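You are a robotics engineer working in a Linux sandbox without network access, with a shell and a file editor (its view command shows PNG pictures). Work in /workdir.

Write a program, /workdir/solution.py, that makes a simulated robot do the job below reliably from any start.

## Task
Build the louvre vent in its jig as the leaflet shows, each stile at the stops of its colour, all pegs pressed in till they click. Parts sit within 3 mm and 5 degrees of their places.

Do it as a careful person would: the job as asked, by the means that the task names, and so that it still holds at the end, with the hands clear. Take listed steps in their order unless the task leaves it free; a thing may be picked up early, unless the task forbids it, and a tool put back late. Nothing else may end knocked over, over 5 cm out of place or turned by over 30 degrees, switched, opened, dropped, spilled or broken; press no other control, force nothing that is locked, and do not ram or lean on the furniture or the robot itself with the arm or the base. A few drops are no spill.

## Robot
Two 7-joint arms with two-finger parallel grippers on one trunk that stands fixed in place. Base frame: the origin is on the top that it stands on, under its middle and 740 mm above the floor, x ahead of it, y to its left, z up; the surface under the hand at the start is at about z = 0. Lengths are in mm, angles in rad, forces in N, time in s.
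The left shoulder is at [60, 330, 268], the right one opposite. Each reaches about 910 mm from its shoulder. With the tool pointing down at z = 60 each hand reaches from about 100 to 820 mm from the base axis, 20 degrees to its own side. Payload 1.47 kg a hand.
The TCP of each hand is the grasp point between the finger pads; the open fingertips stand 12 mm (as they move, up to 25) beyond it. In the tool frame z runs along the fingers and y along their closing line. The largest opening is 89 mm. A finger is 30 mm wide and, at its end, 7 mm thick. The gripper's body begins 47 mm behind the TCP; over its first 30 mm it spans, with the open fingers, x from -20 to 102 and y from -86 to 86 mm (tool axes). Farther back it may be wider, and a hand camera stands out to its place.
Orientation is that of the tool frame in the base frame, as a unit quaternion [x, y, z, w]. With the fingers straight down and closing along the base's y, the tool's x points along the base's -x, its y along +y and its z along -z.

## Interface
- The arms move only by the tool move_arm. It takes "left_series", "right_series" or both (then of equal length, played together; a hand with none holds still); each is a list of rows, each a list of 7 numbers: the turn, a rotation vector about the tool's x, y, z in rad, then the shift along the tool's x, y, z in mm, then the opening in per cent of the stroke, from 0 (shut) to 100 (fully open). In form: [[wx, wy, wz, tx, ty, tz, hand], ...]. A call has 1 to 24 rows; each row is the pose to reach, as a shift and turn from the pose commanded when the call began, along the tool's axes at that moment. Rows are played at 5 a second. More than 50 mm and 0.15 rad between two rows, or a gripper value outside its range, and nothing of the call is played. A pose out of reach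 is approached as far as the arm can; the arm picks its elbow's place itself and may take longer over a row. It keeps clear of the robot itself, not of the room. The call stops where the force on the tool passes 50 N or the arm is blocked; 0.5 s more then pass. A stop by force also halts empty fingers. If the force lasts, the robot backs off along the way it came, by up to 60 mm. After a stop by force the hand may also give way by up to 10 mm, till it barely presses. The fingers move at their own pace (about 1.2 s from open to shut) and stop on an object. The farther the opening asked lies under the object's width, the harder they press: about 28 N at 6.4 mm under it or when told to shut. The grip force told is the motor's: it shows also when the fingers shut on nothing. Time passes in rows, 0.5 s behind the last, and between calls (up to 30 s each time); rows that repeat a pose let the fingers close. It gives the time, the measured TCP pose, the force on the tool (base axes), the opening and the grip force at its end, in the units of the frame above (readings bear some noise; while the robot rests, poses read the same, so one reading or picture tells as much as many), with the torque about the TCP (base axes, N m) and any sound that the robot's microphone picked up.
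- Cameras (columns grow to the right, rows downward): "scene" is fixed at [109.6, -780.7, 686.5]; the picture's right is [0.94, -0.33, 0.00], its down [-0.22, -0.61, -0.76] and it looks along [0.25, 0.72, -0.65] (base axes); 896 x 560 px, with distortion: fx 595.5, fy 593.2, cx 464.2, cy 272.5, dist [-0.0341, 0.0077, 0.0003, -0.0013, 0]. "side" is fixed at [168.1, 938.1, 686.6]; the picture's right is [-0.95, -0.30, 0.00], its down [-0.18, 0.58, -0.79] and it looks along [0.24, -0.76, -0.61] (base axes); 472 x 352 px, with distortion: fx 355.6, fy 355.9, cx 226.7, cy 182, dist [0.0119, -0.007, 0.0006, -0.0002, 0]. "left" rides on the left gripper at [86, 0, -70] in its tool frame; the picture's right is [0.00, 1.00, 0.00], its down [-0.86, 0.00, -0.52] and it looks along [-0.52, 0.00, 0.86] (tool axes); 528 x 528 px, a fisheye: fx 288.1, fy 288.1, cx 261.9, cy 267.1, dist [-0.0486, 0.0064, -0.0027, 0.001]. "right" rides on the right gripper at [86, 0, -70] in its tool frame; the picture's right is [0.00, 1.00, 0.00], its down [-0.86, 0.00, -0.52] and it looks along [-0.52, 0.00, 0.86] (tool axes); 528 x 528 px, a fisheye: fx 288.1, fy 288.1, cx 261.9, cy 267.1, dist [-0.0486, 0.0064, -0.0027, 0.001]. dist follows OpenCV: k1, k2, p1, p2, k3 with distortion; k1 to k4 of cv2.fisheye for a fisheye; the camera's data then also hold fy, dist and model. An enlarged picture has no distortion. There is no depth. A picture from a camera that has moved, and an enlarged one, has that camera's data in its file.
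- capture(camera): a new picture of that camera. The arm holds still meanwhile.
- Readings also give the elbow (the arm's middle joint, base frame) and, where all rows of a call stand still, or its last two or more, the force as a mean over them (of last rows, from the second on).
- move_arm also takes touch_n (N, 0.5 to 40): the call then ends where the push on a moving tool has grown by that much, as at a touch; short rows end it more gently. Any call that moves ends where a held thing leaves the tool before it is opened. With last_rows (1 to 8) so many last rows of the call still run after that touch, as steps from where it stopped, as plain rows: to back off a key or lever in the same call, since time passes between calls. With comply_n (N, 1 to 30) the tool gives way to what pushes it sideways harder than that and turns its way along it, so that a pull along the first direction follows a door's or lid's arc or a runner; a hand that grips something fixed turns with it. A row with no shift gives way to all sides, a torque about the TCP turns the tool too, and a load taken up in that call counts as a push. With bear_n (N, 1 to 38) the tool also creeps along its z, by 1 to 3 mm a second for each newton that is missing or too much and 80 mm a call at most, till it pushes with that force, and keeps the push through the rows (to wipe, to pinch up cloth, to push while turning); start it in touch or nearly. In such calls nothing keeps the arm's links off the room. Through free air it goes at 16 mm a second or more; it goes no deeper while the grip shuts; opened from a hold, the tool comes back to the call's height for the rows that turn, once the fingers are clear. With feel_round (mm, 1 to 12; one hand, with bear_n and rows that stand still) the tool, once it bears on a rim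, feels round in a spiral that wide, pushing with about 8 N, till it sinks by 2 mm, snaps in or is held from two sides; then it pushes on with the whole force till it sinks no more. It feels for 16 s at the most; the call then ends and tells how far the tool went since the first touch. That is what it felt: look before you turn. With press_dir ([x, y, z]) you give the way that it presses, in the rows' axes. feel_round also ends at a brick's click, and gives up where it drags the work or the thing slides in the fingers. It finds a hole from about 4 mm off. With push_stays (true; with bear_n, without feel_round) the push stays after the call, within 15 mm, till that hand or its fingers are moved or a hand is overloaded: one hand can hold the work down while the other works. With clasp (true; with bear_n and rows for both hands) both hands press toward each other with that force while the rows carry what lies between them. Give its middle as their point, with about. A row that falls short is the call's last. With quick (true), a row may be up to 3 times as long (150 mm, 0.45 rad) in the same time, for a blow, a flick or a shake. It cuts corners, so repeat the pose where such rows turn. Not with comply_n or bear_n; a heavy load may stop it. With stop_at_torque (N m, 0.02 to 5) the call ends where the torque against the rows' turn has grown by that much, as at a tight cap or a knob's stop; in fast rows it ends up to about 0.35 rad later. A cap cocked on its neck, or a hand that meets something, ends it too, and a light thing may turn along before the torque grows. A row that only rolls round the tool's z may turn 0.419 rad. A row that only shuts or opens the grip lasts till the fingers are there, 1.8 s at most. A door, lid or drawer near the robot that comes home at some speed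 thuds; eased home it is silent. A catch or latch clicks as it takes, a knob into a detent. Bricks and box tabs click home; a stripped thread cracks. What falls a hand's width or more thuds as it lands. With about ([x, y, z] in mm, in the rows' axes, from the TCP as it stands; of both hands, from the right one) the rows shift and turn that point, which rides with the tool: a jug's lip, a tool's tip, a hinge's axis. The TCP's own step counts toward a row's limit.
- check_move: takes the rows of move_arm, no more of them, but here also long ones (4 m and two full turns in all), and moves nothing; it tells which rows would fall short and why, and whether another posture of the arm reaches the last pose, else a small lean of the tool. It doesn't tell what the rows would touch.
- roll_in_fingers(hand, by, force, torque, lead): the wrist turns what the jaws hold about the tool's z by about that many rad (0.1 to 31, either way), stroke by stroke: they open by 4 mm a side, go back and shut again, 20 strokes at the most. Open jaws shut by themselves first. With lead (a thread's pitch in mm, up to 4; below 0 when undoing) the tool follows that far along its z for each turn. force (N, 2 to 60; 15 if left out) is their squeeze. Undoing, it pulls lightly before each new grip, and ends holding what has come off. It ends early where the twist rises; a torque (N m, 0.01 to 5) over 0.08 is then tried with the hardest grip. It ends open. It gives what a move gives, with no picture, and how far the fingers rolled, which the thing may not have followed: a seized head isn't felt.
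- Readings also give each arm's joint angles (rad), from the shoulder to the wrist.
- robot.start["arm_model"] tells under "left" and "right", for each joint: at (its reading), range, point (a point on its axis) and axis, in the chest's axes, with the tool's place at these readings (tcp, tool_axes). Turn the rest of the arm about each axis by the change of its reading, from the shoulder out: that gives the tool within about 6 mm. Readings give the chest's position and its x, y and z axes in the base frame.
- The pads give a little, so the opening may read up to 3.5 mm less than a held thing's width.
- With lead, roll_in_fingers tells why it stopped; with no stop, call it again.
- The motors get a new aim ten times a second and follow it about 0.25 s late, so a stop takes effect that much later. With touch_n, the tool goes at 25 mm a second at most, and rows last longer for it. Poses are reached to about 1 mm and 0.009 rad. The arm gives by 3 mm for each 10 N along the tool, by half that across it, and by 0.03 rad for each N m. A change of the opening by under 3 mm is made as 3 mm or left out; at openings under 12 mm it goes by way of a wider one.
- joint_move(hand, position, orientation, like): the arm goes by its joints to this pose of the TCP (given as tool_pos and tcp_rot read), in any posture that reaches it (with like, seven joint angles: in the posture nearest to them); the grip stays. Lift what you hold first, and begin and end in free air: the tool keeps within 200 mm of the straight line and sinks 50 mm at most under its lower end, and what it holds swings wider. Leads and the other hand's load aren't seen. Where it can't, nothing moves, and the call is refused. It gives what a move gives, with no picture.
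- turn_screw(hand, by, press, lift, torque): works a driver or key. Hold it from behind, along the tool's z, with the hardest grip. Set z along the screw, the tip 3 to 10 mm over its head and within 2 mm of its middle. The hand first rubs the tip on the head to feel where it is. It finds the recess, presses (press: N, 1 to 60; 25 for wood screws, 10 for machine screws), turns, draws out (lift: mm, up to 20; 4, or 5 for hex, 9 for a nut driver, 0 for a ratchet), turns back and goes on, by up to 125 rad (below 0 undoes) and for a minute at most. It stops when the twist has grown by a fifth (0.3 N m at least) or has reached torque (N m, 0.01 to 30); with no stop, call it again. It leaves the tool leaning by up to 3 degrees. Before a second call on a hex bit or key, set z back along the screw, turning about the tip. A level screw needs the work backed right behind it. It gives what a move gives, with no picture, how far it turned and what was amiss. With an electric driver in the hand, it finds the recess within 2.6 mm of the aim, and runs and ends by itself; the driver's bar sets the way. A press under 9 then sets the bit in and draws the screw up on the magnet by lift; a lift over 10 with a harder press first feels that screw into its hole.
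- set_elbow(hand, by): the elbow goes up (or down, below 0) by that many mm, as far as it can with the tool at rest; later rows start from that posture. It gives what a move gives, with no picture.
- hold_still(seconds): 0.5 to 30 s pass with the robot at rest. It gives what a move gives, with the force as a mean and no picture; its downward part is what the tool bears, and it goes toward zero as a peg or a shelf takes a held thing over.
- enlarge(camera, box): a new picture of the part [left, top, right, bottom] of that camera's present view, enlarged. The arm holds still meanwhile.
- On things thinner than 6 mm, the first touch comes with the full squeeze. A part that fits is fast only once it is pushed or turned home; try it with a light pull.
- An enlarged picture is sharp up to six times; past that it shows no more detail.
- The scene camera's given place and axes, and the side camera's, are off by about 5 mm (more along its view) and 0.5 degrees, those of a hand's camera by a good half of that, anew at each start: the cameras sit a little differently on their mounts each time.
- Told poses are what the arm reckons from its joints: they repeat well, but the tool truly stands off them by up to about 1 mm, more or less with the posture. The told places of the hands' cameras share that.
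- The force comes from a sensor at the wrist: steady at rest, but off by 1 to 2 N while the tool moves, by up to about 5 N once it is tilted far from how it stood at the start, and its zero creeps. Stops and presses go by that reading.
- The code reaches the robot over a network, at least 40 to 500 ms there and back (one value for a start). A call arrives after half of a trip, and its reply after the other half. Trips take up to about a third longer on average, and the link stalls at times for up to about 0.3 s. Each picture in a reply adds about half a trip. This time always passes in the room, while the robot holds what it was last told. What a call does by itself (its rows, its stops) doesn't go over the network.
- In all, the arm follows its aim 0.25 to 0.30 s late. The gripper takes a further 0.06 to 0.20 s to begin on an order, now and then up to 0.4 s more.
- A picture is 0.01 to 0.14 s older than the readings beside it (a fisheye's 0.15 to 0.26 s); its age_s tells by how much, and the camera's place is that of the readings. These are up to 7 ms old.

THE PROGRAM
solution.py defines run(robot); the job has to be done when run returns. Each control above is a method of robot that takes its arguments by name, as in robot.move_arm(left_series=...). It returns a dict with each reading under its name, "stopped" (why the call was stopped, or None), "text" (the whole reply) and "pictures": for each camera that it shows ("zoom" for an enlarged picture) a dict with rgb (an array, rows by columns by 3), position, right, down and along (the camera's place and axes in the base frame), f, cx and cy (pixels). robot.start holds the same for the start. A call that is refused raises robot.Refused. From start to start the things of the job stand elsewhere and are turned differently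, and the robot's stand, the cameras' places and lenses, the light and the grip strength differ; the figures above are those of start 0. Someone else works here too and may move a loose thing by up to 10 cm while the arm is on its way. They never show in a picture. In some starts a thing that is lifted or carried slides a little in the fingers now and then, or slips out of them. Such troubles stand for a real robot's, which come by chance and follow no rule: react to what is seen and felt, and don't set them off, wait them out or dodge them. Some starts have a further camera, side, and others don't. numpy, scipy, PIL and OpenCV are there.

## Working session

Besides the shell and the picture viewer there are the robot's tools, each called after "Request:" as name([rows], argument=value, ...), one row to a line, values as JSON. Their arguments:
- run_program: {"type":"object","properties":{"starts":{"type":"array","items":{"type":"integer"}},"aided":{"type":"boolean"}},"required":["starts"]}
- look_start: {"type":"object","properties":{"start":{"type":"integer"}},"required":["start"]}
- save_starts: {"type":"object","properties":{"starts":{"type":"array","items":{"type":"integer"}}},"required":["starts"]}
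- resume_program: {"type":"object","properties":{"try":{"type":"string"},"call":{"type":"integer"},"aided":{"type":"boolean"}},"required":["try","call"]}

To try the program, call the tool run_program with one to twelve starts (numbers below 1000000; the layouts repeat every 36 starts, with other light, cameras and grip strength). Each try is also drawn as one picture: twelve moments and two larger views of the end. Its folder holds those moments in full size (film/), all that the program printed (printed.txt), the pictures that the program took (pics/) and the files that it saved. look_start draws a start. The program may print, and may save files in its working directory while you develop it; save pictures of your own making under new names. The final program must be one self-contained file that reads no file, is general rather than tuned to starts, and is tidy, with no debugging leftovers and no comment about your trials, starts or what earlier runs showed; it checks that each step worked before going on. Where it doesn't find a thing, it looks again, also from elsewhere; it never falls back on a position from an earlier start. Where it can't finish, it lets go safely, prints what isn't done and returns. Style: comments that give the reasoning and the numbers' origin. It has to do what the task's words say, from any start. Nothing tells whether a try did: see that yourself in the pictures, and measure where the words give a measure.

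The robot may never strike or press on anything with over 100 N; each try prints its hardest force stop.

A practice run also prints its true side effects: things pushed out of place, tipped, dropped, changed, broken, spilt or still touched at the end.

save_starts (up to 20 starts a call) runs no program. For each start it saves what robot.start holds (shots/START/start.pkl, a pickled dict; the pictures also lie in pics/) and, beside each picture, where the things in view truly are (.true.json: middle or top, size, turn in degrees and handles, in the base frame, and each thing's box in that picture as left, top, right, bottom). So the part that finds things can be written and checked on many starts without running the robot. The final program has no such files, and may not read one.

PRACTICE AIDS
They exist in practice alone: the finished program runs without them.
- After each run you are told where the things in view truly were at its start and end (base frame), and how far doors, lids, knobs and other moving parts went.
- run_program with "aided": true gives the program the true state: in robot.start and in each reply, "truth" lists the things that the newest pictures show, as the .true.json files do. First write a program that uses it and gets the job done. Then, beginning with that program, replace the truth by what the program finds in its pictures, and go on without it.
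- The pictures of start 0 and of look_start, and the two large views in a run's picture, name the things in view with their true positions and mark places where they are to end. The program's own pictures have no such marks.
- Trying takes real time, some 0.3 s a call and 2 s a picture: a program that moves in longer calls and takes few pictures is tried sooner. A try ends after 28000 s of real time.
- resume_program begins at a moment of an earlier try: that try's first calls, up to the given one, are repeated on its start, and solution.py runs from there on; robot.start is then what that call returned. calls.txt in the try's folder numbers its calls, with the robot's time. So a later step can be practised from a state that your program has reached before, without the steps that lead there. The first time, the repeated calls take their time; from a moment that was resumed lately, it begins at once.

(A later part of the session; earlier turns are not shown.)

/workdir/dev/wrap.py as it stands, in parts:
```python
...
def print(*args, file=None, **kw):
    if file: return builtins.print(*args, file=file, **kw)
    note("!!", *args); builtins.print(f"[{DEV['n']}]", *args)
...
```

Request:
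run_program(starts=[201,202,203,204,205,206,207,208,209,210,211,212])

```text
start 201: the program ran to its end; ended at 1242 s after 791 calls; force stops 0; side effects: none; picture: runs/064_start201/film.png
truly, at the start (base frame, mm): red-marked stile middle [355.0, -149.0, 20.0], turned -2.0 degrees; lapped rail middle [420.0, -289.0, 20.0], turned 100.0 degrees; cover bead middle [294.0, 465.0, 6.0], turned 0.0 degrees; blue-marked stile middle [325.0, -206.0, 20.0], turned 0.0 degrees; lapped rail middle [446.0, -379.0, 20.0], turned 79.0 degrees; cover bead middle [189.0, 564.0, 6.0], turned 2.0 degrees; louvre slat middle [262.0, 388.0, 30.0], turned 67.0 degrees; louvre slat middle [258.0, 359.0, 30.0], turned 67.0 degrees; louvre slat middle [253.0, 329.0, 30.0], turned 67.0 degrees; louvre slat middle [248.0, 300.0, 30.0], turned 67.0 degrees; louvre slat middle [244.0, 270.0, 30.0], turned 67.0 degrees; corner peg middle [399.0, 386.0, 35.0], turned -94.0 degrees; button peg middle [452.0, 408.0, 6.0], turned 127.0 degrees; corner peg middle [397.0, 352.0, 35.0], turned -94.0 degrees; button peg middle [603.0, 318.0, 6.0], turned -53.0 degrees; corner peg middle [394.0, 318.0, 35.0], turned -94.0 degrees
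truly, at the end (base frame, mm): red-marked stile middle [224.0, 65.0, 32.0], turned -90.0 degrees; lapped rail middle [315.0, -51.0, 32.0], turned 90.0 degrees; cover bead middle [224.0, 65.0, 58.0], turned -90.0 degrees; blue-marked stile middle [406.0, 66.0, 32.0], turned -90.0 degrees; lapped rail middle [314.0, 182.0, 32.0], turned 90.0 degrees; cover bead middle [406.0, 65.0, 58.0], turned -90.0 degrees; louvre slat middle [316.0, -7.0, 33.0], turned 90.0 degrees; louvre slat middle [316.0, 29.0, 33.0], turned 90.0 degrees; louvre slat middle [315.0, 65.0, 33.0], turned 90.0 degrees; louvre slat middle [315.0, 101.0, 33.0], turned 90.0 degrees; louvre slat middle [316.0, 137.0, 33.0], turned 90.0 degrees; corner peg middle [406.0, 183.0, 43.0], turned -120.0 degrees; button peg middle [406.0, 12.0, 57.0], turned -131.0 degrees; corner peg middle [224.0, 182.0, 43.0], turned -118.0 degrees; button peg middle [406.0, 120.0, 57.0], turned -108.0 degrees; corner peg middle [406.0, -51.0, 43.0], turned -149.0 degrees
The vent is built.

start 202: the program ran to its end; ended at 1455 s after 908 calls; force stops 0; side effects: none; picture: runs/064_start202/film.png
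truly, at the start (base frame, mm): red-marked stile middle [347.0, -194.0, 20.0], turned 1.0 degrees; lapped rail middle [374.0, -320.0, 20.0], turned -90.0 degrees; cover bead middle [353.0, 403.0, 6.0], turned -1.0 degrees; blue-marked stile middle [371.0, -262.0, 20.0], turned -4.0 degrees; lapped rail middle [383.0, -372.0, 20.0], turned -87.0 degrees; cover bead middle [242.0, 522.0, 6.0], turned -19.0 degrees; louvre slat middle [294.0, 335.0, 30.0], turned 92.0 degrees; louvre slat middle [303.0, 307.0, 30.0], turned 92.0 degrees; louvre slat middle [311.0, 278.0, 30.0], turned 92.0 degrees; louvre slat middle [320.0, 249.0, 30.0], turned 92.0 degrees; louvre slat middle [328.0, 220.0, 30.0], turned 92.0 degrees; corner peg middle [470.0, 340.0, 35.0], turned -95.0 degrees; button peg middle [531.0, 382.0, 6.0], turned 108.0 degrees; corner peg middle [466.0, 306.0, 35.0], turned -95.0 degrees; button peg middle [644.0, 300.0, 6.0], turned -138.0 degrees; corner peg middle [463.0, 272.0, 35.0], turned -95.0 degrees
truly, at the end (base frame, mm): red-marked stile middle [274.0, 15.0, 32.0], turned -90.0 degrees; lapped rail middle [365.0, -102.0, 32.0], turned -90.0 degrees; cover bead middle [274.0, 15.0, 58.0], turned -90.0 degrees; blue-marked stile middle [456.0, 16.0, 32.0], turned -90.0 degrees; lapped rail middle [364.0, 132.0, 32.0], turned -90.0 degrees; cover bead middle [456.0, 15.0, 58.0], turned -90.0 degrees; louvre slat middle [364.0, -57.0, 33.0], turned 90.0 degrees; louvre slat middle [365.0, -21.0, 33.0], turned 90.0 degrees; louvre slat middle [365.0, 15.0, 33.0], turned 90.0 degrees; louvre slat middle [364.0, 51.0, 33.0], turned 90.0 degrees; louvre slat middle [365.0, 87.0, 33.0], turned 90.0 degrees; corner peg middle [456.0, 133.0,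 43.0], turned -121.0 degrees; button peg middle [456.0, -38.0, 57.0], turned -133.0 degrees; corner peg middle [274.0, 132.0, 43.0], turned -148.0 degrees; button peg middle [456.0, 70.0, 57.0], turned -109.0 degrees; corner peg middle [456.0, -101.0, 43.0], turned -151.0 degrees
blue stile: the blue stile slipped out of the fingers
slat 1: the slat slipped out of the fingers
The vent is built.

start 203: the program ran to its end; ended at 1061 s after 807 calls; force stops 2, the hardest at 50 N; side effects: none; picture: runs/064_start203/film.png
truly, at the start (base frame, mm): red-marked stile middle [378.0, -152.0, 20.0], turned 179.0 degrees; lapped rail middle [484.0, -287.0, 20.0], turned -93.0 degrees; cover bead middle [396.0, 449.0, 6.0], turned -178.0 degrees; blue-marked stile middle [424.0, -217.0, 20.0], turned -2.0 degrees; lapped rail middle [347.0, -379.0, 20.0], turned 91.0 degrees; cover bead middle [351.0, 601.0, 6.0], turned -174.0 degrees; louvre slat middle [319.0, 379.0, 30.0], turned 73.0 degrees; louvre slat middle [318.0, 349.0, 30.0], turned 73.0 degrees; louvre slat middle [316.0, 319.0, 30.0], turned 73.0 degrees; louvre slat middle [315.0, 289.0, 30.0], turned 73.0 degrees; louvre slat middle [313.0, 259.0, 30.0], turned 73.0 degrees; corner peg middle [463.0, 391.0, 35.0], turned -89.0 degrees; button peg middle [559.0, 447.0, 6.0], turned -34.0 degrees; corner peg middle [464.0, 357.0, 35.0], turned -89.0 degrees; button peg middle [609.0, 411.0, 6.0], turned 150.0 degrees; corner peg middle [464.0, 323.0, 35.0], turned -89.0 degrees
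truly, at the end (base frame, mm): red-marked stile middle [274.0, 66.0, 32.0], turned -90.0 degrees; lapped rail middle [365.0, -51.0, 32.0], turned -90.0 degrees; cover bead middle [274.0, 65.0, 58.0], turned 90.0 degrees; blue-marked stile middle [456.0, 66.0, 32.0], turned -90.0 degrees; lapped rail middle [365.0, 182.0, 32.0], turned 90.0 degrees; cover bead middle [456.0, 66.0, 58.0], turned 90.0 degrees; louvre slat middle [365.0, -7.0, 33.0], turned 90.0 degrees; louvre slat middle [366.0, 29.0, 33.0], turned 90.0 degrees; louvre slat middle [364.0, 65.0, 33.0], turned 90.0 degrees; louvre slat middle [365.0, 101.0, 33.0], turned 90.0 degrees; louvre slat middle [365.0, 137.0, 33.0], turned 90.0 degrees; corner peg middle [456.0, 183.0, 43.0], turned -120.0 degrees; button peg middle [456.0, 12.0, 57.0], turned 74.0 degrees; corner peg middle [274.0, 183.0, 43.0], turned -120.0 degrees; button peg middle [456.0, 120.0, 57.0], turned -131.0 degrees; corner peg middle [456.0, -51.0, 43.0], turned -150.0 degrees
The vent is built.

start 204: the program ran to its end; ended at 1147 s after 844 calls; force stops 0; side effects: none; picture: runs/064_start204/film.png
truly, at the start (base frame, mm): red-marked stile middle [345.0, -184.0, 20.0], turned 1.0 degrees; lapped rail middle [269.0, -320.0, 20.0], turned 92.0 degrees; cover bead middle [314.0, 411.0, 6.0], turned -3.0 degrees; blue-marked stile middle [325.0, -253.0, 20.0], turned -5.0 degrees; lapped rail middle [495.0, -422.0, 20.0], turned 59.0 degrees; cover bead middle [388.0, 515.0, 6.0], turned -13.0 degrees; louvre slat middle [305.0, 323.0, 30.0], turned 74.0 degrees; louvre slat middle [304.0, 293.0, 30.0], turned 74.0 degrees; louvre slat middle [303.0, 263.0, 30.0], turned 74.0 degrees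; louvre slat middle [302.0, 233.0, 30.0], turned 74.0 degrees; louvre slat middle [301.0, 203.0, 30.0], turned 74.0 degrees; corner peg middle [472.0, 331.0, 35.0], turned -90.0 degrees; button peg middle [575.0, 354.0, 6.0], turned 77.0 degrees; corner peg middle [472.0, 297.0, 35.0], turned -90.0 degrees; button peg middle [451.0, 390.0, 6.0], turned 100.0 degrees; corner peg middle [472.0, 263.0, 35.0], turned -90.0 degrees
truly, at the end (base frame, mm): red-marked stile middle [274.0, 15.0, 32.0], turned -90.0 degrees; lapped rail middle [365.0, -102.0, 32.0], turned 90.0 degrees; cover bead middle [274.0, 15.0, 58.0], turned -90.0 degrees; blue-marked stile middle [456.0, 15.0, 32.0], turned -90.0 degrees; lapped rail middle [365.0, 132.0, 32.0], turned 90.0 degrees; cover bead middle [456.0, 15.0, 58.0], turned -90.0 degrees; louvre slat middle [364.0, -57.0, 33.0], turned 90.0 degrees; louvre slat middle [365.0, -21.0, 33.0], turned 90.0 degrees; louvre slat middle [365.0, 15.0, 33.0], turned 90.0 degrees; louvre slat middle [365.0, 51.0, 33.0], turned 90.0 degrees; louvre slat middle [365.0, 87.0, 33.0], turned 90.0 degrees; corner peg middle [456.0, 132.0, 43.0], turned -120.0 degrees; button peg middle [456.0, 69.0, 57.0], turned -131.0 degrees; corner peg middle [274.0, 132.0, 43.0], turned -150.0 degrees; button peg middle [456.0, -39.0, 57.0], turned -163.0 degrees; corner peg middle [456.0, -102.0, 43.0], turned -149.0 degrees
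blue stile: the blue stile did not come between the fingers
The vent is built.

start 205: the program ran to its end; ended at 1052 s after 800 calls; force stops 0; side effects: none; picture: runs/064_start205/film.png
truly, at the start (base frame, mm): red-marked stile middle [265.0, -128.0, 20.0], turned 3.0 degrees; lapped rail middle [301.0, -317.0, 20.0], turned -102.0 degrees; cover bead middle [271.0, 478.0, 6.0], turned 12.0 degrees; blue-marked stile middle [308.0, -200.0, 20.0], turned -2.0 degrees; lapped rail middle [323.0, -422.0, 20.0], turned -76.0 degrees; cover bead middle [234.0, 616.0, 6.0], turned -179.0 degrees; louvre slat middle [301.0, 393.0, 30.0], turned 59.0 degrees; louvre slat middle [292.0, 364.0, 30.0], turned 59.0 degrees; louvre slat middle [283.0, 336.0, 30.0], turned 59.0 degrees; louvre slat middle [275.0, 307.0, 30.0], turned 59.0 degrees; louvre slat middle [266.0, 278.0, 30.0], turned 59.0 degrees; corner peg middle [425.0, 390.0, 35.0], turned -91.0 degrees; button peg middle [434.0, 522.0, 6.0], turned 69.0 degrees; corner peg middle [425.0, 356.0, 35.0], turned -91.0 degrees; button peg middle [527.0, 451.0, 6.0], turned -80.0 degrees; corner peg middle [424.0, 322.0, 35.0], turned -91.0 degrees
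truly, at the end (base frame, mm): red-marked stile middle [224.0, 65.0, 32.0], turned -90.0 degrees; lapped rail middle [315.0, -52.0, 32.0], turned -90.0 degrees; cover bead middle [224.0, 66.0, 58.0], turned -90.0 degrees; blue-marked stile middle [406.0, 65.0, 32.0], turned -90.0 degrees; lapped rail middle [315.0, 182.0, 32.0], turned -90.0 degrees; cover bead middle [406.0, 65.0, 58.0], turned 90.0 degrees; louvre slat middle [314.0, -7.0, 33.0], turned 90.0 degrees; louvre slat middle [314.0, 29.0, 33.0], turned 90.0 degrees; louvre slat middle [316.0, 65.0, 33.0], turned 90.0 degrees; louvre slat middle [315.0, 101.0, 33.0], turned 90.0 degrees; louvre slat middle [314.0, 137.0, 33.0], turned 90.0 degrees; corner peg middle [406.0, 182.0, 43.0], turned -121.0 degrees; button peg middle [406.0, 11.0, 57.0], turned -135.0 degrees; corner peg middle [224.0, 183.0, 43.0], turned -118.0 degrees; button peg middle [406.0, 119.0, 57.0], turned -83.0 degrees; corner peg middle [406.0, -52.0, 43.0], turned -150.0 degrees
The vent is built.

start 206: the program ran to its end; ended at 1092 s after 748 calls; force stops 1, the hardest at 50 N; side effects: none; picture: runs/064_start206/film.png
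truly, at the start (base frame, mm): red-marked stile middle [354.0, -580.0, 20.0], turned 2.0 degrees; lapped rail middle [355.0, -721.0, 20.0], turned -90.0 degrees; cover bead middle [303.0, 40.0, 6.0], turned 1.0 degrees; blue-marked stile middle [362.0, -662.0, 20.0], turned 1.0 degrees; lapped rail middle [299.0, -829.0, 20.0], turned 96.0 degrees; cover bead middle [527.0, 126.0, 6.0], turned 155.0 degrees; louvre slat middle [235.0, -47.0, 30.0], turned 67.0 degrees; louvre slat middle [231.0, -77.0, 30.0], turned 67.0 degrees; louvre slat middle [226.0, -107.0, 30.0], turned 67.0 degrees; louvre slat middle [221.0, -136.0, 30.0], turned 67.0 degrees; louvre slat middle [216.0, -166.0, 30.0], turned 67.0 degrees; corner peg middle [435.0, -66.0, 35.0], turned -109.0 degrees; button peg middle [561.0, 14.0, 6.0], turned -17.0 degrees; corner peg middle [424.0, -98.0, 35.0], turned -109.0 degrees; button peg middle [657.0, -112.0, 6.0], turned -10.0 degrees; corner peg middle [413.0, -130.0, 35.0], turned -109.0 degrees
truly, at the end (base frame, mm): red-marked stile middle [274.0, -385.0, 32.0], turned -90.0 degrees; lapped rail middle [365.0, -502.0, 32.0], turned -90.0 degrees; cover bead middle [274.0, -386.0, 58.0], turned -90.0 degrees; blue-marked stile middle [456.0, -385.0, 32.0], turned -90.0 degrees; lapped rail middle [365.0, -268.0, 32.0], turned 90.0 degrees; cover bead middle [456.0, -386.0, 58.0], turned 90.0 degrees; louvre slat middle [366.0, -458.0, 33.0], turned 90.0 degrees; louvre slat middle [366.0, -422.0, 33.0], turned 90.0 degrees; louvre slat middle [364.0, -386.0, 33.0], turned 90.0 degrees; louvre slat middle [365.0, -350.0, 33.0], turned 90.0 degrees; louvre slat middle [366.0, -314.0, 33.0], turned 90.0 degrees; corner peg middle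 [456.0, -268.0, 43.0], turned -149.0 degrees; button peg middle [456.0, -439.0, 57.0], turned -52.0 degrees; corner peg middle [274.0, -268.0, 43.0], turned -149.0 degrees; button peg middle [456.0, -331.0, 57.0], turned -44.0 degrees; corner peg middle [456.0, -502.0, 43.0], turned -180.0 degrees
rail: the rail did not come between the fingers
rail: the rail is not fully in its seat
The vent is built.

start 207: the program ran to its end; ended at 1392 s after 934 calls; force stops 0; side effects: none; picture: runs/064_start207/film.png
truly, at the start (base frame, mm): red-marked stile middle [260.0, -551.0, 20.0], turned 3.0 degrees; lapped rail middle [396.0, -666.0, 20.0], turned -96.0 degrees; cover bead middle [319.0, 49.0, 6.0], turned 0.0 degrees; blue-marked stile middle [325.0, -606.0, 20.0], turned 0.0 degrees; lapped rail middle [222.0, -759.0, 20.0], turned 83.0 degrees; cover bead middle [392.0, 166.0, 6.0], turned 21.0 degrees; louvre slat middle [180.0, -28.0, 30.0], turned 92.0 degrees; louvre slat middle [188.0, -57.0, 30.0], turned 92.0 degrees; louvre slat middle [196.0, -86.0, 30.0], turned 92.0 degrees; louvre slat middle [204.0, -115.0, 30.0], turned 92.0 degrees; louvre slat middle [212.0, -144.0, 30.0], turned 92.0 degrees; corner peg middle [385.0, -42.0, 35.0], turned -87.0 degrees; button peg middle [577.0, 1.0, 6.0], turned 62.0 degrees; corner peg middle [387.0, -76.0, 35.0], turned -87.0 degrees; button peg middle [502.0, 43.0, 6.0], turned 98.0 degrees; corner peg middle [388.0, -110.0, 35.0], turned -87.0 degrees
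truly, at the end (base frame, mm): red-marked stile middle [224.0, -336.0, 32.0], turned -90.0 degrees; lapped rail middle [315.0, -452.0, 32.0], turned -90.0 degrees; cover bead middle [223.0, -336.0, 58.0], turned -90.0 degrees; blue-marked stile middle [406.0, -335.0, 32.0], turned -90.0 degrees; lapped rail middle [315.0, -218.0, 32.0], turned 90.0 degrees; cover bead middle [406.0, -335.0, 58.0], turned -90.0 degrees; louvre slat middle [315.0, -408.0, 33.0], turned 90.0 degrees; louvre slat middle [314.0, -372.0, 33.0], turned 90.0 degrees; louvre slat middle [314.0, -336.0, 33.0], turned 90.0 degrees; louvre slat middle [315.0, -300.0, 33.0], turned 90.0 degrees; louvre slat middle [315.0, -264.0, 33.0], turned 90.0 degrees; corner peg middle [406.0, -218.0, 43.0], turned -90.0 degrees; button peg middle [405.0, -389.0, 57.0], turned 12.0 degrees; corner peg middle [224.0, -219.0, 43.0], turned -123.0 degrees; button peg middle [406.0, -281.0, 57.0], turned -11.0 degrees; corner peg middle [406.0, -452.0, 43.0], turned -180.0 degrees
slat 1: the slat is not where it was seen
rail: the rail slipped out of the fingers
button peg: the button peg does not go into its hole
The cover bead has left its seat.
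The vent is built.

start 208: the program ran to its end; ended at 1185 s after 812 calls; force stops 0; side effects: none; picture: runs/064_start208/film.png
truly, at the start (base frame, mm): red-marked stile middle [239.0, -190.0, 20.0], turned 5.0 degrees; lapped rail middle [328.0, -328.0, 20.0], turned -88.0 degrees; cover bead middle [274.0, 396.0, 6.0], turned 1.0 degrees; blue-marked stile middle [288.0, -261.0, 20.0], turned 1.0 degrees; lapped rail middle [239.0, -423.0, 20.0], turned 116.0 degrees; cover bead middle [168.0, 529.0, 6.0], turned -165.0 degrees; louvre slat middle [247.0, 329.0, 30.0], turned 70.0 degrees; louvre slat middle [244.0, 299.0, 30.0], turned 70.0 degrees; louvre slat middle [241.0, 269.0, 30.0], turned 70.0 degrees; louvre slat middle [238.0, 239.0, 30.0], turned 70.0 degrees; louvre slat middle [235.0, 209.0, 30.0], turned 70.0 degrees; corner peg middle [428.0, 330.0, 35.0], turned -88.0 degrees; button peg middle [543.0, 369.0, 6.0], turned -76.0 degrees; corner peg middle [429.0, 296.0, 35.0], turned -88.0 degrees; button peg middle [365.0, 315.0, 6.0], turned 38.0 degrees; corner peg middle [430.0, 262.0, 35.0], turned -88.0 degrees
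truly, at the end (base frame, mm): red-marked stile middle [224.0, 16.0, 32.0], turned -90.0 degrees; lapped rail middle [315.0, -102.0, 32.0], turned -90.0 degrees; cover bead middle [224.0, 15.0, 58.0], turned -90.0 degrees; blue-marked stile middle [406.0, 15.0, 32.0], turned -90.0 degrees; lapped rail middle [315.0, 132.0, 32.0], turned 90.0 degrees; cover bead middle [406.0, 15.0, 58.0], turned 90.0 degrees; louvre slat middle [315.0, -57.0, 33.0], turned 90.0 degrees; louvre slat middle [314.0, -21.0, 33.0], turned 90.0 degrees; louvre slat middle [315.0, 15.0, 33.0], turned 90.0 degrees; louvre slat middle [316.0, 51.0, 33.0], turned 90.0 degrees; louvre slat middle [315.0, 87.0, 33.0], turned 90.0 degrees; corner peg middle [406.0, 132.0, 43.0], turned -120.0 degrees; button peg middle [406.0, -38.0, 57.0], turned -137.0 degrees; corner peg middle [224.0, 133.0, 43.0], turned -151.0 degrees; button peg middle [224.0, 70.0, 57.0], turned -75.0 degrees; corner peg middle [406.0, -102.0, 43.0], turned -151.0 degrees
The vent is built.

start 209: the program ran to its end; ended at 1262 s after 845 calls; force stops 0; side effects: none; picture: runs/064_start209/film.png
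truly, at the start (base frame, mm): red-marked stile middle [345.0, -199.0, 20.0], turned -1.0 degrees; lapped rail middle [294.0, -326.0, 20.0], turned -85.0 degrees; cover bead middle [270.0, 407.0, 6.0], turned 176.0 degrees; blue-marked stile middle [329.0, -258.0, 20.0], turned -2.0 degrees; lapped rail middle [272.0, -431.0, 20.0], turned -63.0 degrees; cover bead middle [171.0, 522.0, 6.0], turned 42.0 degrees; louvre slat middle [273.0, 349.0, 30.0], turned 77.0 degrees; louvre slat middle [274.0, 319.0, 30.0], turned 77.0 degrees; louvre slat middle [274.0, 289.0, 30.0], turned 77.0 degrees; louvre slat middle [275.0, 259.0, 30.0], turned 77.0 degrees; louvre slat middle [276.0, 229.0, 30.0], turned 77.0 degrees; corner peg middle [422.0, 331.0, 35.0], turned -90.0 degrees; button peg middle [440.0, 376.0, 6.0], turned -124.0 degrees; corner peg middle [422.0, 297.0, 35.0], turned -90.0 degrees; button peg middle [384.0, 302.0, 6.0], turned 90.0 degrees; corner peg middle [422.0, 263.0, 35.0], turned -90.0 degrees
truly, at the end (base frame, mm): red-marked stile middle [224.0, 15.0, 32.0], turned -90.0 degrees; lapped rail middle [315.0, -102.0, 32.0], turned -90.0 degrees; cover bead middle [224.0, 15.0, 58.0], turned 90.0 degrees; blue-marked stile middle [406.0, 16.0, 32.0], turned -90.0 degrees; lapped rail middle [314.0, 132.0, 32.0], turned 90.0 degrees; cover bead middle [406.0, 15.0, 58.0], turned -90.0 degrees; louvre slat middle [315.0, -57.0, 33.0], turned 90.0 degrees; louvre slat middle [316.0, -21.0, 33.0], turned 90.0 degrees; louvre slat middle [316.0, 15.0, 33.0], turned 90.0 degrees; louvre slat middle [314.0, 51.0, 33.0], turned 90.0 degrees; louvre slat middle [316.0, 87.0, 33.0], turned 90.0 degrees; corner peg middle [406.0, 133.0, 43.0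], turned -119.0 degrees; button peg middle [406.0, -38.0, 57.0], turned 128.0 degrees; corner peg middle [224.0, 132.0, 43.0], turned -177.0 degrees; button peg middle [224.0, -39.0, 57.0], turned 52.0 degrees; corner peg middle [406.0, -101.0, 43.0], turned -151.0 degrees
blue stile: the blue stile slipped out of the fingers
rail: the rail slipped out of the fingers
The vent is built.

start 210: the program ran to its end; ended at 1271 s after 840 calls; force stops 1, the hardest at 50 N; side effects: none; picture: runs/064_start210/film.png
truly, at the start (base frame, mm): red-marked stile middle [403.0, -178.0, 20.0], turned 6.0 degrees; lapped rail middle [493.0, -333.0, 20.0], turned 93.0 degrees; cover bead middle [332.0, 408.0, 6.0], turned 5.0 degrees; blue-marked stile middle [278.0, -265.0, 20.0], turned -5.0 degrees; lapped rail middle [216.0, -409.0, 20.0], turned -161.0 degrees; cover bead middle [417.0, 551.0, 6.0], turned -19.0 degrees; louvre slat middle [279.0, 338.0, 30.0], turned 82.0 degrees; louvre slat middle [282.0, 308.0, 30.0], turned 82.0 degrees; louvre slat middle [285.0, 278.0, 30.0], turned 82.0 degrees; louvre slat middle [288.0, 248.0, 30.0], turned 82.0 degrees; louvre slat middle [292.0, 218.0, 30.0], turned 82.0 degrees; corner peg middle [472.0, 331.0, 35.0], turned -90.0 degrees; button peg middle [604.0, 314.0, 6.0], turned 157.0 degrees; corner peg middle [472.0, 297.0, 35.0], turned -90.0 degrees; button peg middle [578.0, 375.0, 6.0], turned 35.0 degrees; corner peg middle [472.0, 263.0, 35.0], turned -90.0 degrees
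truly, at the end (base frame, mm): red-marked stile middle [274.0, 15.0, 32.0], turned -90.0 degrees; lapped rail middle [365.0, -102.0, 32.0], turned 90.0 degrees; cover bead middle [274.0, 14.0, 58.0], turned -90.0 degrees; blue-marked stile middle [456.0, 15.0, 32.0], turned -90.0 degrees; lapped rail middle [365.0, 132.0, 32.0], turned 90.0 degrees; cover bead middle [456.0, 15.0, 58.0], turned -90.0 degrees; louvre slat middle [364.0, -57.0, 33.0], turned 90.0 degrees; louvre slat middle [366.0, -21.0, 33.0], turned 90.0 degrees; louvre slat middle [366.0, 15.0, 33.0], turned 90.0 degrees; louvre slat middle [364.0, 51.0, 33.0], turned 90.0 degrees; louvre slat middle [364.0, 87.0, 33.0], turned 90.0 degrees; corner peg middle [456.0, 132.0, 43.0], turned -120.0 degrees; button peg middle [456.0, 69.0, 57.0], turned -135.0 degrees; corner peg middle [274.0, 132.0, 43.0], turned -149.0 degrees; button peg middle [456.0, -39.0, 57.0], turned -161.0 degrees; corner peg middle [456.0, -102.0, 43.0], turned -151.0 degrees
The vent is built.

start 211: the program ran to its end; ended at 1158 s after 824 calls; force stops 2, the hardest at 50 N; side effects: none; picture: runs/064_start211/film.png
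truly, at the start (base frame, mm): red-marked stile middle [303.0, -190.0, 20.0], turned -173.0 degrees; lapped rail middle [355.0, -321.0, 20.0], turned -90.0 degrees; cover bead middle [507.0, 425.0, 6.0], turned -174.0 degrees; blue-marked stile middle [366.0, -267.0, 20.0], turned 0.0 degrees; lapped rail middle [382.0, -441.0, 20.0], turned 136.0 degrees; cover bead middle [289.0, 486.0, 6.0], turned -172.0 degrees; louvre slat middle [300.0, 351.0, 30.0], turned 79.0 degrees; louvre slat middle [301.0, 321.0, 30.0], turned 79.0 degrees; louvre slat middle [303.0, 291.0, 30.0], turned 79.0 degrees; louvre slat middle [304.0, 261.0, 30.0], turned 79.0 degrees; louvre slat middle [306.0, 231.0, 30.0], turned 79.0 degrees; corner peg middle [468.0, 348.0, 35.0], turned -91.0 degrees; button peg middle [633.0, 359.0, 6.0], turned 117.0 degrees; corner peg middle [467.0, 314.0, 35.0], turned -91.0 degrees; button peg middle [593.0, 259.0, 6.0], turned -177.0 degrees; corner peg middle [467.0, 280.0, 35.0], turned -91.0 degrees
truly, at the end (base frame, mm): red-marked stile middle [274.0, 15.0, 32.0], turned -90.0 degrees; lapped rail middle [365.0, -102.0, 32.0], turned -90.0 degrees; cover bead middle [456.0, 15.0, 58.0], turned 90.0 degrees; blue-marked stile middle [456.0, 16.0, 32.0], turned -90.0 degrees; lapped rail middle [365.0, 132.0, 32.0], turned 90.0 degrees; cover bead middle [274.0, 15.0, 58.0], turned 90.0 degrees; louvre slat middle [366.0, -57.0, 33.0], turned 90.0 degrees; louvre slat middle [366.0, -21.0, 33.0], turned 90.0 degrees; louvre slat middle [365.0, 15.0, 33.0], turned 90.0 degrees; louvre slat middle [365.0, 51.0, 33.0], turned 90.0 degrees; louvre slat middle [364.0, 87.0, 33.0], turned 90.0 degrees; corner peg middle [456.0, 133.0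, 43.0], turned -120.0 degrees; button peg middle [456.0, -39.0, 57.0], turned -161.0 degrees; corner peg middle [274.0, 132.0, 43.0], turned -147.0 degrees; button peg middle [274.0, -39.0, 57.0], turned -13.0 degrees; corner peg middle [456.0, -101.0, 43.0], turned -148.0 degrees
The vent is built.

start 212: the program ran to its end; ended at 1226 s after 877 calls; force stops 1, the hardest at 50 N; side effects: none; picture: runs/064_start212/film.png
truly, at the start (base frame, mm): red-marked stile middle [304.0, -183.0, 20.0], turned -177.0 degrees; lapped rail middle [355.0, -369.0, 20.0], turned -105.0 degrees; cover bead middle [345.0, 405.0, 6.0], turned 0.0 degrees; blue-marked stile middle [431.0, -270.0, 20.0], turned -9.0 degrees; lapped rail middle [208.0, -450.0, 20.0], turned -93.0 degrees; cover bead middle [270.0, 495.0, 6.0], turned -4.0 degrees; louvre slat middle [304.0, 326.0, 30.0], turned 81.0 degrees; louvre slat middle [307.0, 296.0, 30.0], turned 81.0 degrees; louvre slat middle [309.0, 266.0, 30.0], turned 81.0 degrees; louvre slat middle [312.0, 237.0, 30.0], turned 81.0 degrees; louvre slat middle [315.0, 207.0, 30.0], turned 81.0 degrees; corner peg middle [469.0, 318.0, 35.0], turned -91.0 degrees; button peg middle [411.0, 364.0, 6.0], turned 130.0 degrees; corner peg middle [468.0, 284.0, 35.0], turned -91.0 degrees; button peg middle [485.0, 388.0, 6.0], turned 123.0 degrees; corner peg middle [468.0, 250.0, 35.0], turned -91.0 degrees
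truly, at the end (base frame, mm): red-marked stile middle [274.0, 15.0, 32.0], turned -90.0 degrees; lapped rail middle [365.0, -102.0, 32.0], turned -90.0 degrees; cover bead middle [274.0, 15.0, 58.0], turned -90.0 degrees; blue-marked stile middle [456.0, 15.0, 32.0], turned -90.0 degrees; lapped rail middle [365.0, 132.0, 32.0], turned 90.0 degrees; cover bead middle [457.0, 14.0, 58.0], turned -90.0 degrees; louvre slat middle [366.0, -57.0, 33.0], turned 90.0 degrees; louvre slat middle [366.0, -21.0, 33.0], turned 90.0 degrees; louvre slat middle [365.0, 15.0, 33.0], turned 90.0 degrees; louvre slat middle [365.0, 51.0, 33.0], turned 90.0 degrees; louvre slat middle [365.0, 87.0, 33.0], turned 90.0 degrees; corner peg middle [456.0, 132.0, 43.0], turned -94.0 degrees; button peg middle [274.0, -39.0, 57.0], turned -11.0 degrees; corner peg middle [274.0, 132.0, 43.0], turned -151.0 degrees; button peg middle [456.0, -40.0, 57.0], turned -163.0 degrees; corner peg middle [456.0, -103.0, 43.0], turned -173.0 degrees
slat 1: the slat slipped out of the fingers
The vent is built.
```

```bash
cd /workdir && cmp solution.py final_064.py && echo same; ls runs/064_start201 runs/064_start201/film; for s in 201 202 203 204 205 206 207 208 209 210 211 212; do echo "$s clicks: $(grep -ci click runs/064_start$s/calls.txt)"; done; head -20 runs/064_start201/calls.txt; cat mont.py
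```

```text
same
runs/064_start201:
calls.txt
film
film.png
pics
printed.txt
solution.py

runs/064_start201/film:
00_0s.png
01_46s.png
02_83s.png
03_134s.png
04_189s.png
05_299s.png
06_415s.png
07_604s.png
08_709s.png
09_877s.png
10_1024s.png
11_1242s.png
201 clicks: 0
202 clicks: 0
203 clicks: 0
204 clicks: 0
205 clicks: 0
206 clicks: 0
207 clicks: 0
208 clicks: 0
209 clicks: 0
210 clicks: 0
211 clicks: 0
212 clicks: 0
1 2.4 s move_arm
2 4.8 s move_arm
3 7.4 s check_move
4 9.9 s move_arm
5 12.5 s move_arm
6 14.7 s move_arm
7 17.0 s move_arm
8 17.3 s check_move
9 17.6 s check_move
10 20.6 s move_arm
11 23.6 s move_arm
12 25.8 s move_arm
13 26.1 s capture
14 26.8 s check_move
15 27.1 s check_move
16 29.1 s move_arm
17 30.6 s move_arm
18 30.9 s capture
19 31.6 s check_move
20 31.9 s check_move
import sys
from PIL import Image
def mont(files, out, cols=3, w=None):
    ims=[Image.open(f).convert('RGB') for f in files]
    if w: ims=[i.resize((w,int(i.height*w/i.width)),Image.LANCZOS) for i in ims]
    W=max(i.width for i in ims);H=max(i.height for i in ims)
    rows=(len(ims)+cols-1)//cols
    M=Image.new('RGB',(W*cols,H*rows))
    for k,i in enumerate(ims): M.paste(i,((k%cols)*W,(k//cols)*H))
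    M.save(out)
if __name__=='__main__':
    mont(sys.argv[4:], sys.argv[1], int(sys.argv[2]), int(sys.argv[3]) or None)
```

View /workdir/runs/064_start207/film.png

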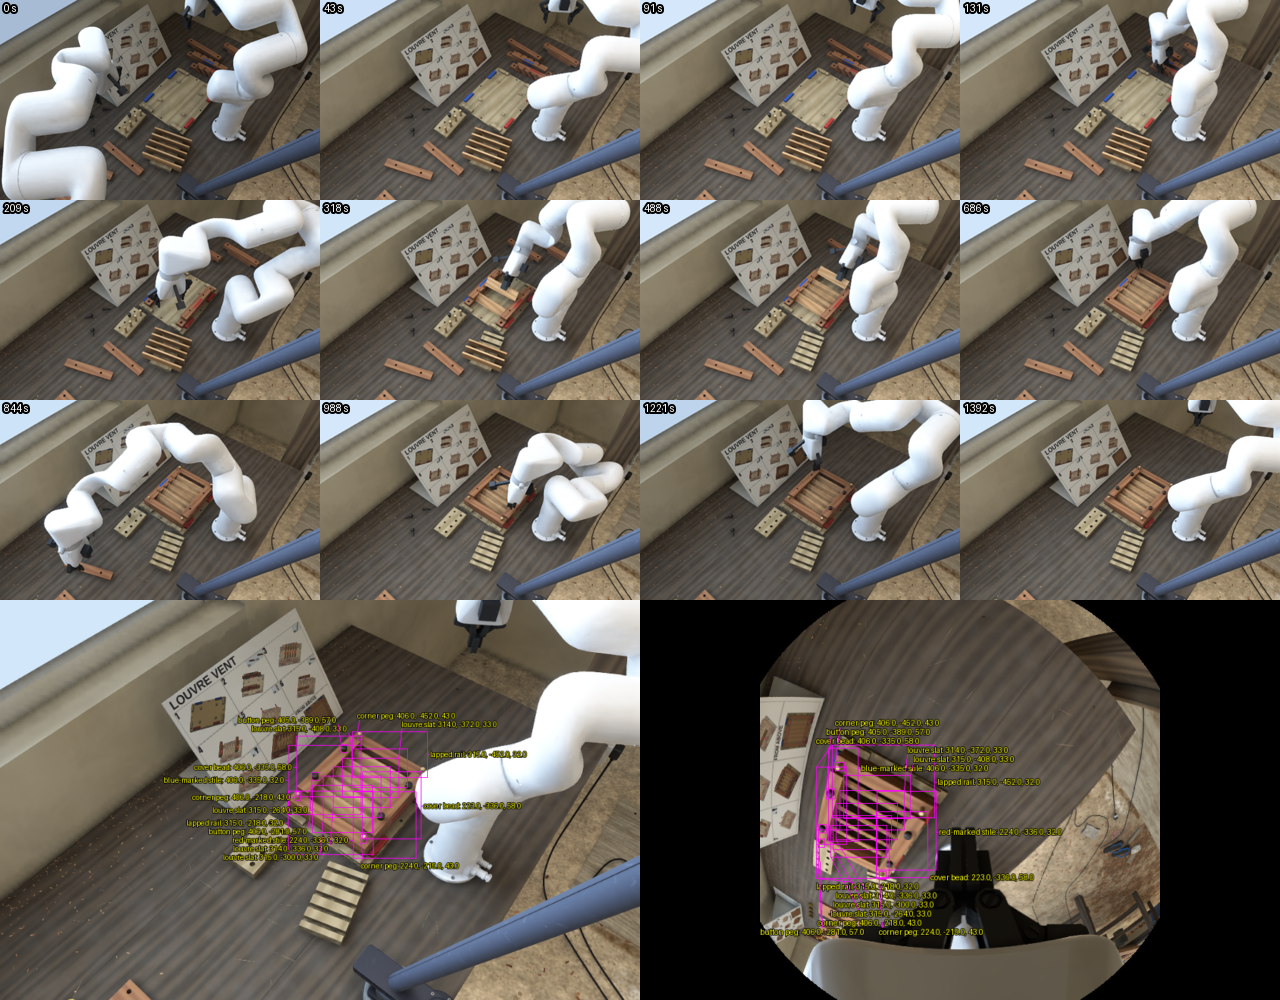

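```bash
cd /workdir && ls runs/064_start201/pics | tail -8; ls runs/064_start201/pics | wc -l; cat runs/064_start201/pics/$(ls runs/064_start201/pics | grep json | tail -1); python3 -c "
from PIL import Image
import glob
print(Image.open(sorted(glob.glob('runs/064_start201/film/*.png'))[-1]).size)"; grep -n "clicked" solution.py | head -30
```

```text
785_zoom.json
785_zoom.png
806_zoom.json
806_zoom.png
808_zoom.json
808_zoom.png
818_zoom.json
818_zoom.png
216
{"position": [341.6, -98.2, 133.3], "right": [-0.8643, 0.503, 0.0005], "down": [0.2252, 0.3861, 0.8946], "along": [0.4498, 0.7732, -0.447], "f": 891.1, "cx": 268.8, "cy": 127.0, "age_s": 0.191}(640, 400)
421:PEG_DEPTH = {CORNER_PEG: 36.0, BUTTON_PEG: 26.0}       # and once it has clicked; the last 11 mm are tight
1027:        self.clicked = False
2291:        """Until a peg has clicked in a part, it may get moved, and pegs that snap home shake a bead until
2293:        shape, pins = part.shape, [peg for peg in self.pegs_in(part) if peg.clicked]
2546:        peg.fixed, peg.clicked = True, arm.clicks > clicks
2558:        peg.clicked = arm.clicks > clicks
2571:        if peg.clicked:
2589:        peg.place, peg.clicked = shift(z=max(proud, 0) + seat[2, 3] - peg.place[2, 3]) @ peg.place, arm.clicks > clicks
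2590:        if proud < -2 and not peg.clicked:
2593:        if not peg.clicked:
```

```bash
cd /workdir && sed -n 2520,2680p solution.py; python3 mont.py /tmp/ends_a.png 3 640 $(for s in 201 202 203 204 205 206; do ls runs/064_start$s/film/11_*.png; done); python3 mont.py /tmp/ends_b.png 3 640 $(for s in 207 208 209 210 211 212; do ls runs/064_start$s/film/11_*.png; done)
```

```text
            hole = self.hold_over(arm, upper @ shift(z=8), holder, doubt=again > 0) @ upper
            if not again:       # a search may drag the holder along, but the stile's hole stays
                lower = (hole + mouth - upper)[:3, 3]
            below = (lower - hole[:3, 3]) * (1, 1, 0)
            ray, free = hole[:3, 3] - apply(arm.tool, CAMERA_AT), free_length(arm.grip, arm.gap)
            enough = min(PEG_THROUGH[shape] + 2, free - 1.5)
            # The tip's bevel finds a hole from 1.3 to 1.7 mm off. So the first try lies between the
            # two holes, and the others lie about that far apart.
            ring = [np.zeros(3)] + [apply(turn(EZ, k * np.pi / 3), 1.8 * unit(ray * (1, 1, 0)))
                                    for k in (0, 3, 1, 4, 2, 5)]
            swing = [far * holder.place[:3, 1] for far in (0, 1.8, -1.8, 3.6, -3.6)]
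            pinned = shape is BUTTON_PEG and any(other.fixed for other in self.pegs_in(holder))
            dab(pose(unit(below) * min(0.7, np.linalg.norm(below) / 2)) @ hole, hole[2, 3] + 3, 3)
            hole = feel_for(0, 5, ring)
            # The last try brings the holder back to where it lay.
            feel_for(PEG_THROUGH[shape], enough, [below + offset for offset in (swing if pinned else ring)] + ring[:1])
            # A peg that sticks in a rail would lift it if it were drawn out. Let go, it stands up and slides on.
            if sunk() >= (enough if shape is BUTTON_PEG else 8):
                break
            arm.move(shift(z=8 + sunk()) @ arm.tool, stride=8)
        else:
            raise Trouble(f"the {shape.name} does not go into its hole")
        depth = sunk()
        arm.move(arm.tool)      # takes the push off
        self.let_go(arm)
        peg.place = turned @ shift(z=10 - depth)
        peg.fixed, peg.clicked = True, arm.clicks > clicks

    def ease_in(self, peg):
        """Take a peg whose tip stands beside the lower hole, and feel round for that hole."""
        choice = self.plan(peg, standing_grips(peg), [peg.place])
        if choice is None:
            raise Trouble(f"no hand can grip the {peg.shape.name}")
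        arm, grip, _ = choice
        self.grasp(peg, arm, grip)
        clicks = arm.clicks
        arm.move(*[arm.aimed] * 3, bear_n=12, feel_round=3)
        self.let_go(arm)
        peg.clicked = arm.clicks > clicks

    def press_peg(self, shape, stile, mouth):
        """Press a peg with the shut fingertips until it clicks."""
        seat, self.seat = mouth @ shift(z=-PEG_DEPTH[shape]), mouth @ shift(z=-10)
        peg = next((peg for peg in self.all(shape, True) if apart(peg.place, seat) < 30), None)
        if peg and self.failed.total() % 3 == 2 and peg.place[2, 3] - seat[2, 3] > 12:
            peg.fixed = False       # easing has not brought it into the tight part: it is put anew
        if not (peg and peg.fixed):
            self.put_peg(shape, stile, mouth)
            peg = min(self.all(shape, True), key=lambda peg: apart(peg.place, seat))
        elif self.failed:
            self.ease_in(peg)
        if peg.clicked:
            return
        choice = self.plan(peg, pressing_grips(peg), [seat])
        if choice is None:
            raise Trouble(f"no hand can press the {shape.name}")
        arm, grip, _ = choice
        home = shift(z=seat[2, 3] - peg.place[2, 3]) @ peg.place @ grip.tool
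        clicks = arm.clicks
        clear = shift(z=max(26, peg.place[2, 3] - seat[2, 3] + 10)) @ home
        self.travel(arm, clear, 0)
        arm.move(shift(z=-3) @ home, stride=5, touch_n=3)
        proud = arm.tool[2, 3] - home[2, 3]
        for force in (22, 30, 38):      # in steps: the more is missing, the harder the peg comes home
            # A peg that stands beside the stile's hole is 14 mm proud or more. A push would only throw it out.
            if arm.clicks == clicks and -2 < proud < 13.6 + self.failed.total() / 3:
                arm.move(*[arm.aimed] * 10, bear_n=force, comply_n=1)
                proud = arm.tool[2, 3] - home[2, 3]
        arm.move(clear)
        peg.place, peg.clicked = shift(z=max(proud, 0) + seat[2, 3] - peg.place[2, 3]) @ peg.place, arm.clicks > clicks
        if proud < -2 and not peg.clicked:
            self.lose(peg)
            raise Gone(f"the {shape.name} is not in its hole")
        if not peg.clicked:
            raise Trouble(f"the {shape.name} did not click")

    # ----- The job

    def attempt(self, name, step):
        """Try a step until it works. What has failed is shunned in the next try."""
        self.failed.clear()
        self.dead_ends.clear()
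        fresh, began = True, max(arm.clock for arm in self.both)
        for _ in range(20):
            if max(arm.clock for arm in self.both) > began + 1800:      # a step takes a minute or two
                raise Stuck("half an hour of trying has not helped")
            try:
                self.unload()
                for arm in self.arms:
                    if arm.wound or not fresh:
                        self.freshen(arm)
                fresh = True
                return step()
            except Gone as trouble:
                print(f"{name}: {trouble}")
            except (Trouble, self.both[0].robot.Refused) as trouble:
                print(f"{name}: {trouble}")
                self.failed[self.choice or (None, 0)] += 1
                fresh = self.failed.total() % 2
        raise Stuck("it failed twenty times")

    def find_parts(self):
        """All of the kit, before any of it is touched: each part is also in the way of the others."""
        self.survey([RED_STILE, BLUE_STILE, RAIL], (0, -300), 380, 6)
        self.survey([SLAT, BLOCK, BEAD], (-40, 330), 360, 6)
        slats = self.all(SLAT)
        if slats:       # they stand in one row, 120 mm long; what lies far from it only looks like a slat
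            row = max(([other for other in slats if apart(other.place, slat.place) < 135] for slat in slats), key=len)
            self.things = [thing for thing in self.things if thing.shape not in (RACK, SLAT)] + row
            middle = np.mean([slat.middle[:2] for slat in row], 0)
            self.things.append(Thing(RACK, flat(*middle, 0, yaw_of(row[0].place)), True))
        self.search_block()
        self.survey([BUTTON_PEG], self.all(BLOCK)[0].middle if self.all(BLOCK) else (0, 300), 300, 5)

    def steps(self):
        """The leaflet's steps in their order, each with its name."""
        yield "find the jig", self.find_jig
        yield "calibrate the cameras", self.calibrate_arms
        yield "find the leaflet", self.find_leaflet
        yield "find the parts", self.find_parts
        for shape in (RED_STILE, BLUE_STILE):
            yield shape.name, functools.partial(self.put_stile, shape)
        for k in range(-2, 3):
            yield f"slat {k + 3}", functools.partial(self.put_slat, k)
        for side in (-1, 1):
            yield "rail", functools.partial(self.put_rail, side)
        stiles = self.all(RED_STILE) + self.all(BLUE_STILE)
        for step, x, stile in itertools.product((self.put_peg, self.press_peg), (RAIL_Y, -RAIL_Y), stiles):
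            yield "corner peg", functools.partial(step, CORNER_PEG, stile, pose(apply(stile.place, (x, 0, 40))))
        for stile in stiles:
            yield "cover bead", functools.partial(self.put_bead, stile)
        # A button peg holds by its last millimetres only, so each is pressed before the next is fetched.
        for stile, x, step in itertools.product(stiles, (-BUTTON_Y, BUTTON_Y), (self.put_peg, self.press_peg)):
            yield "button peg", functools.partial(step, BUTTON_PEG, stile, pose(apply(stile.place, (x, 0, 52))))

    def finish(self):
        """Leave nothing in the fingers, and take the hands out of the way."""
        failures = (Trouble, Stuck, self.both[0].robot.Refused)
        with contextlib.suppress(*failures):
            self.unload()
        for arm in self.both:
            with contextlib.suppress(*failures):
                if arm.load:
                    self.set_down(arm)
            arm.load = None
            with contextlib.suppress(*failures):
                self.park(arm)


def run(robot):
    job = Job(robot)
    try:
        for name, step in job.steps():
            job.attempt(name, step)
        print("The vent is built.")
    except Stuck as trouble:
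        print(f"Not done: '{name}' and all steps after it, because {trouble}.")
    finally:
        job.finish()
```

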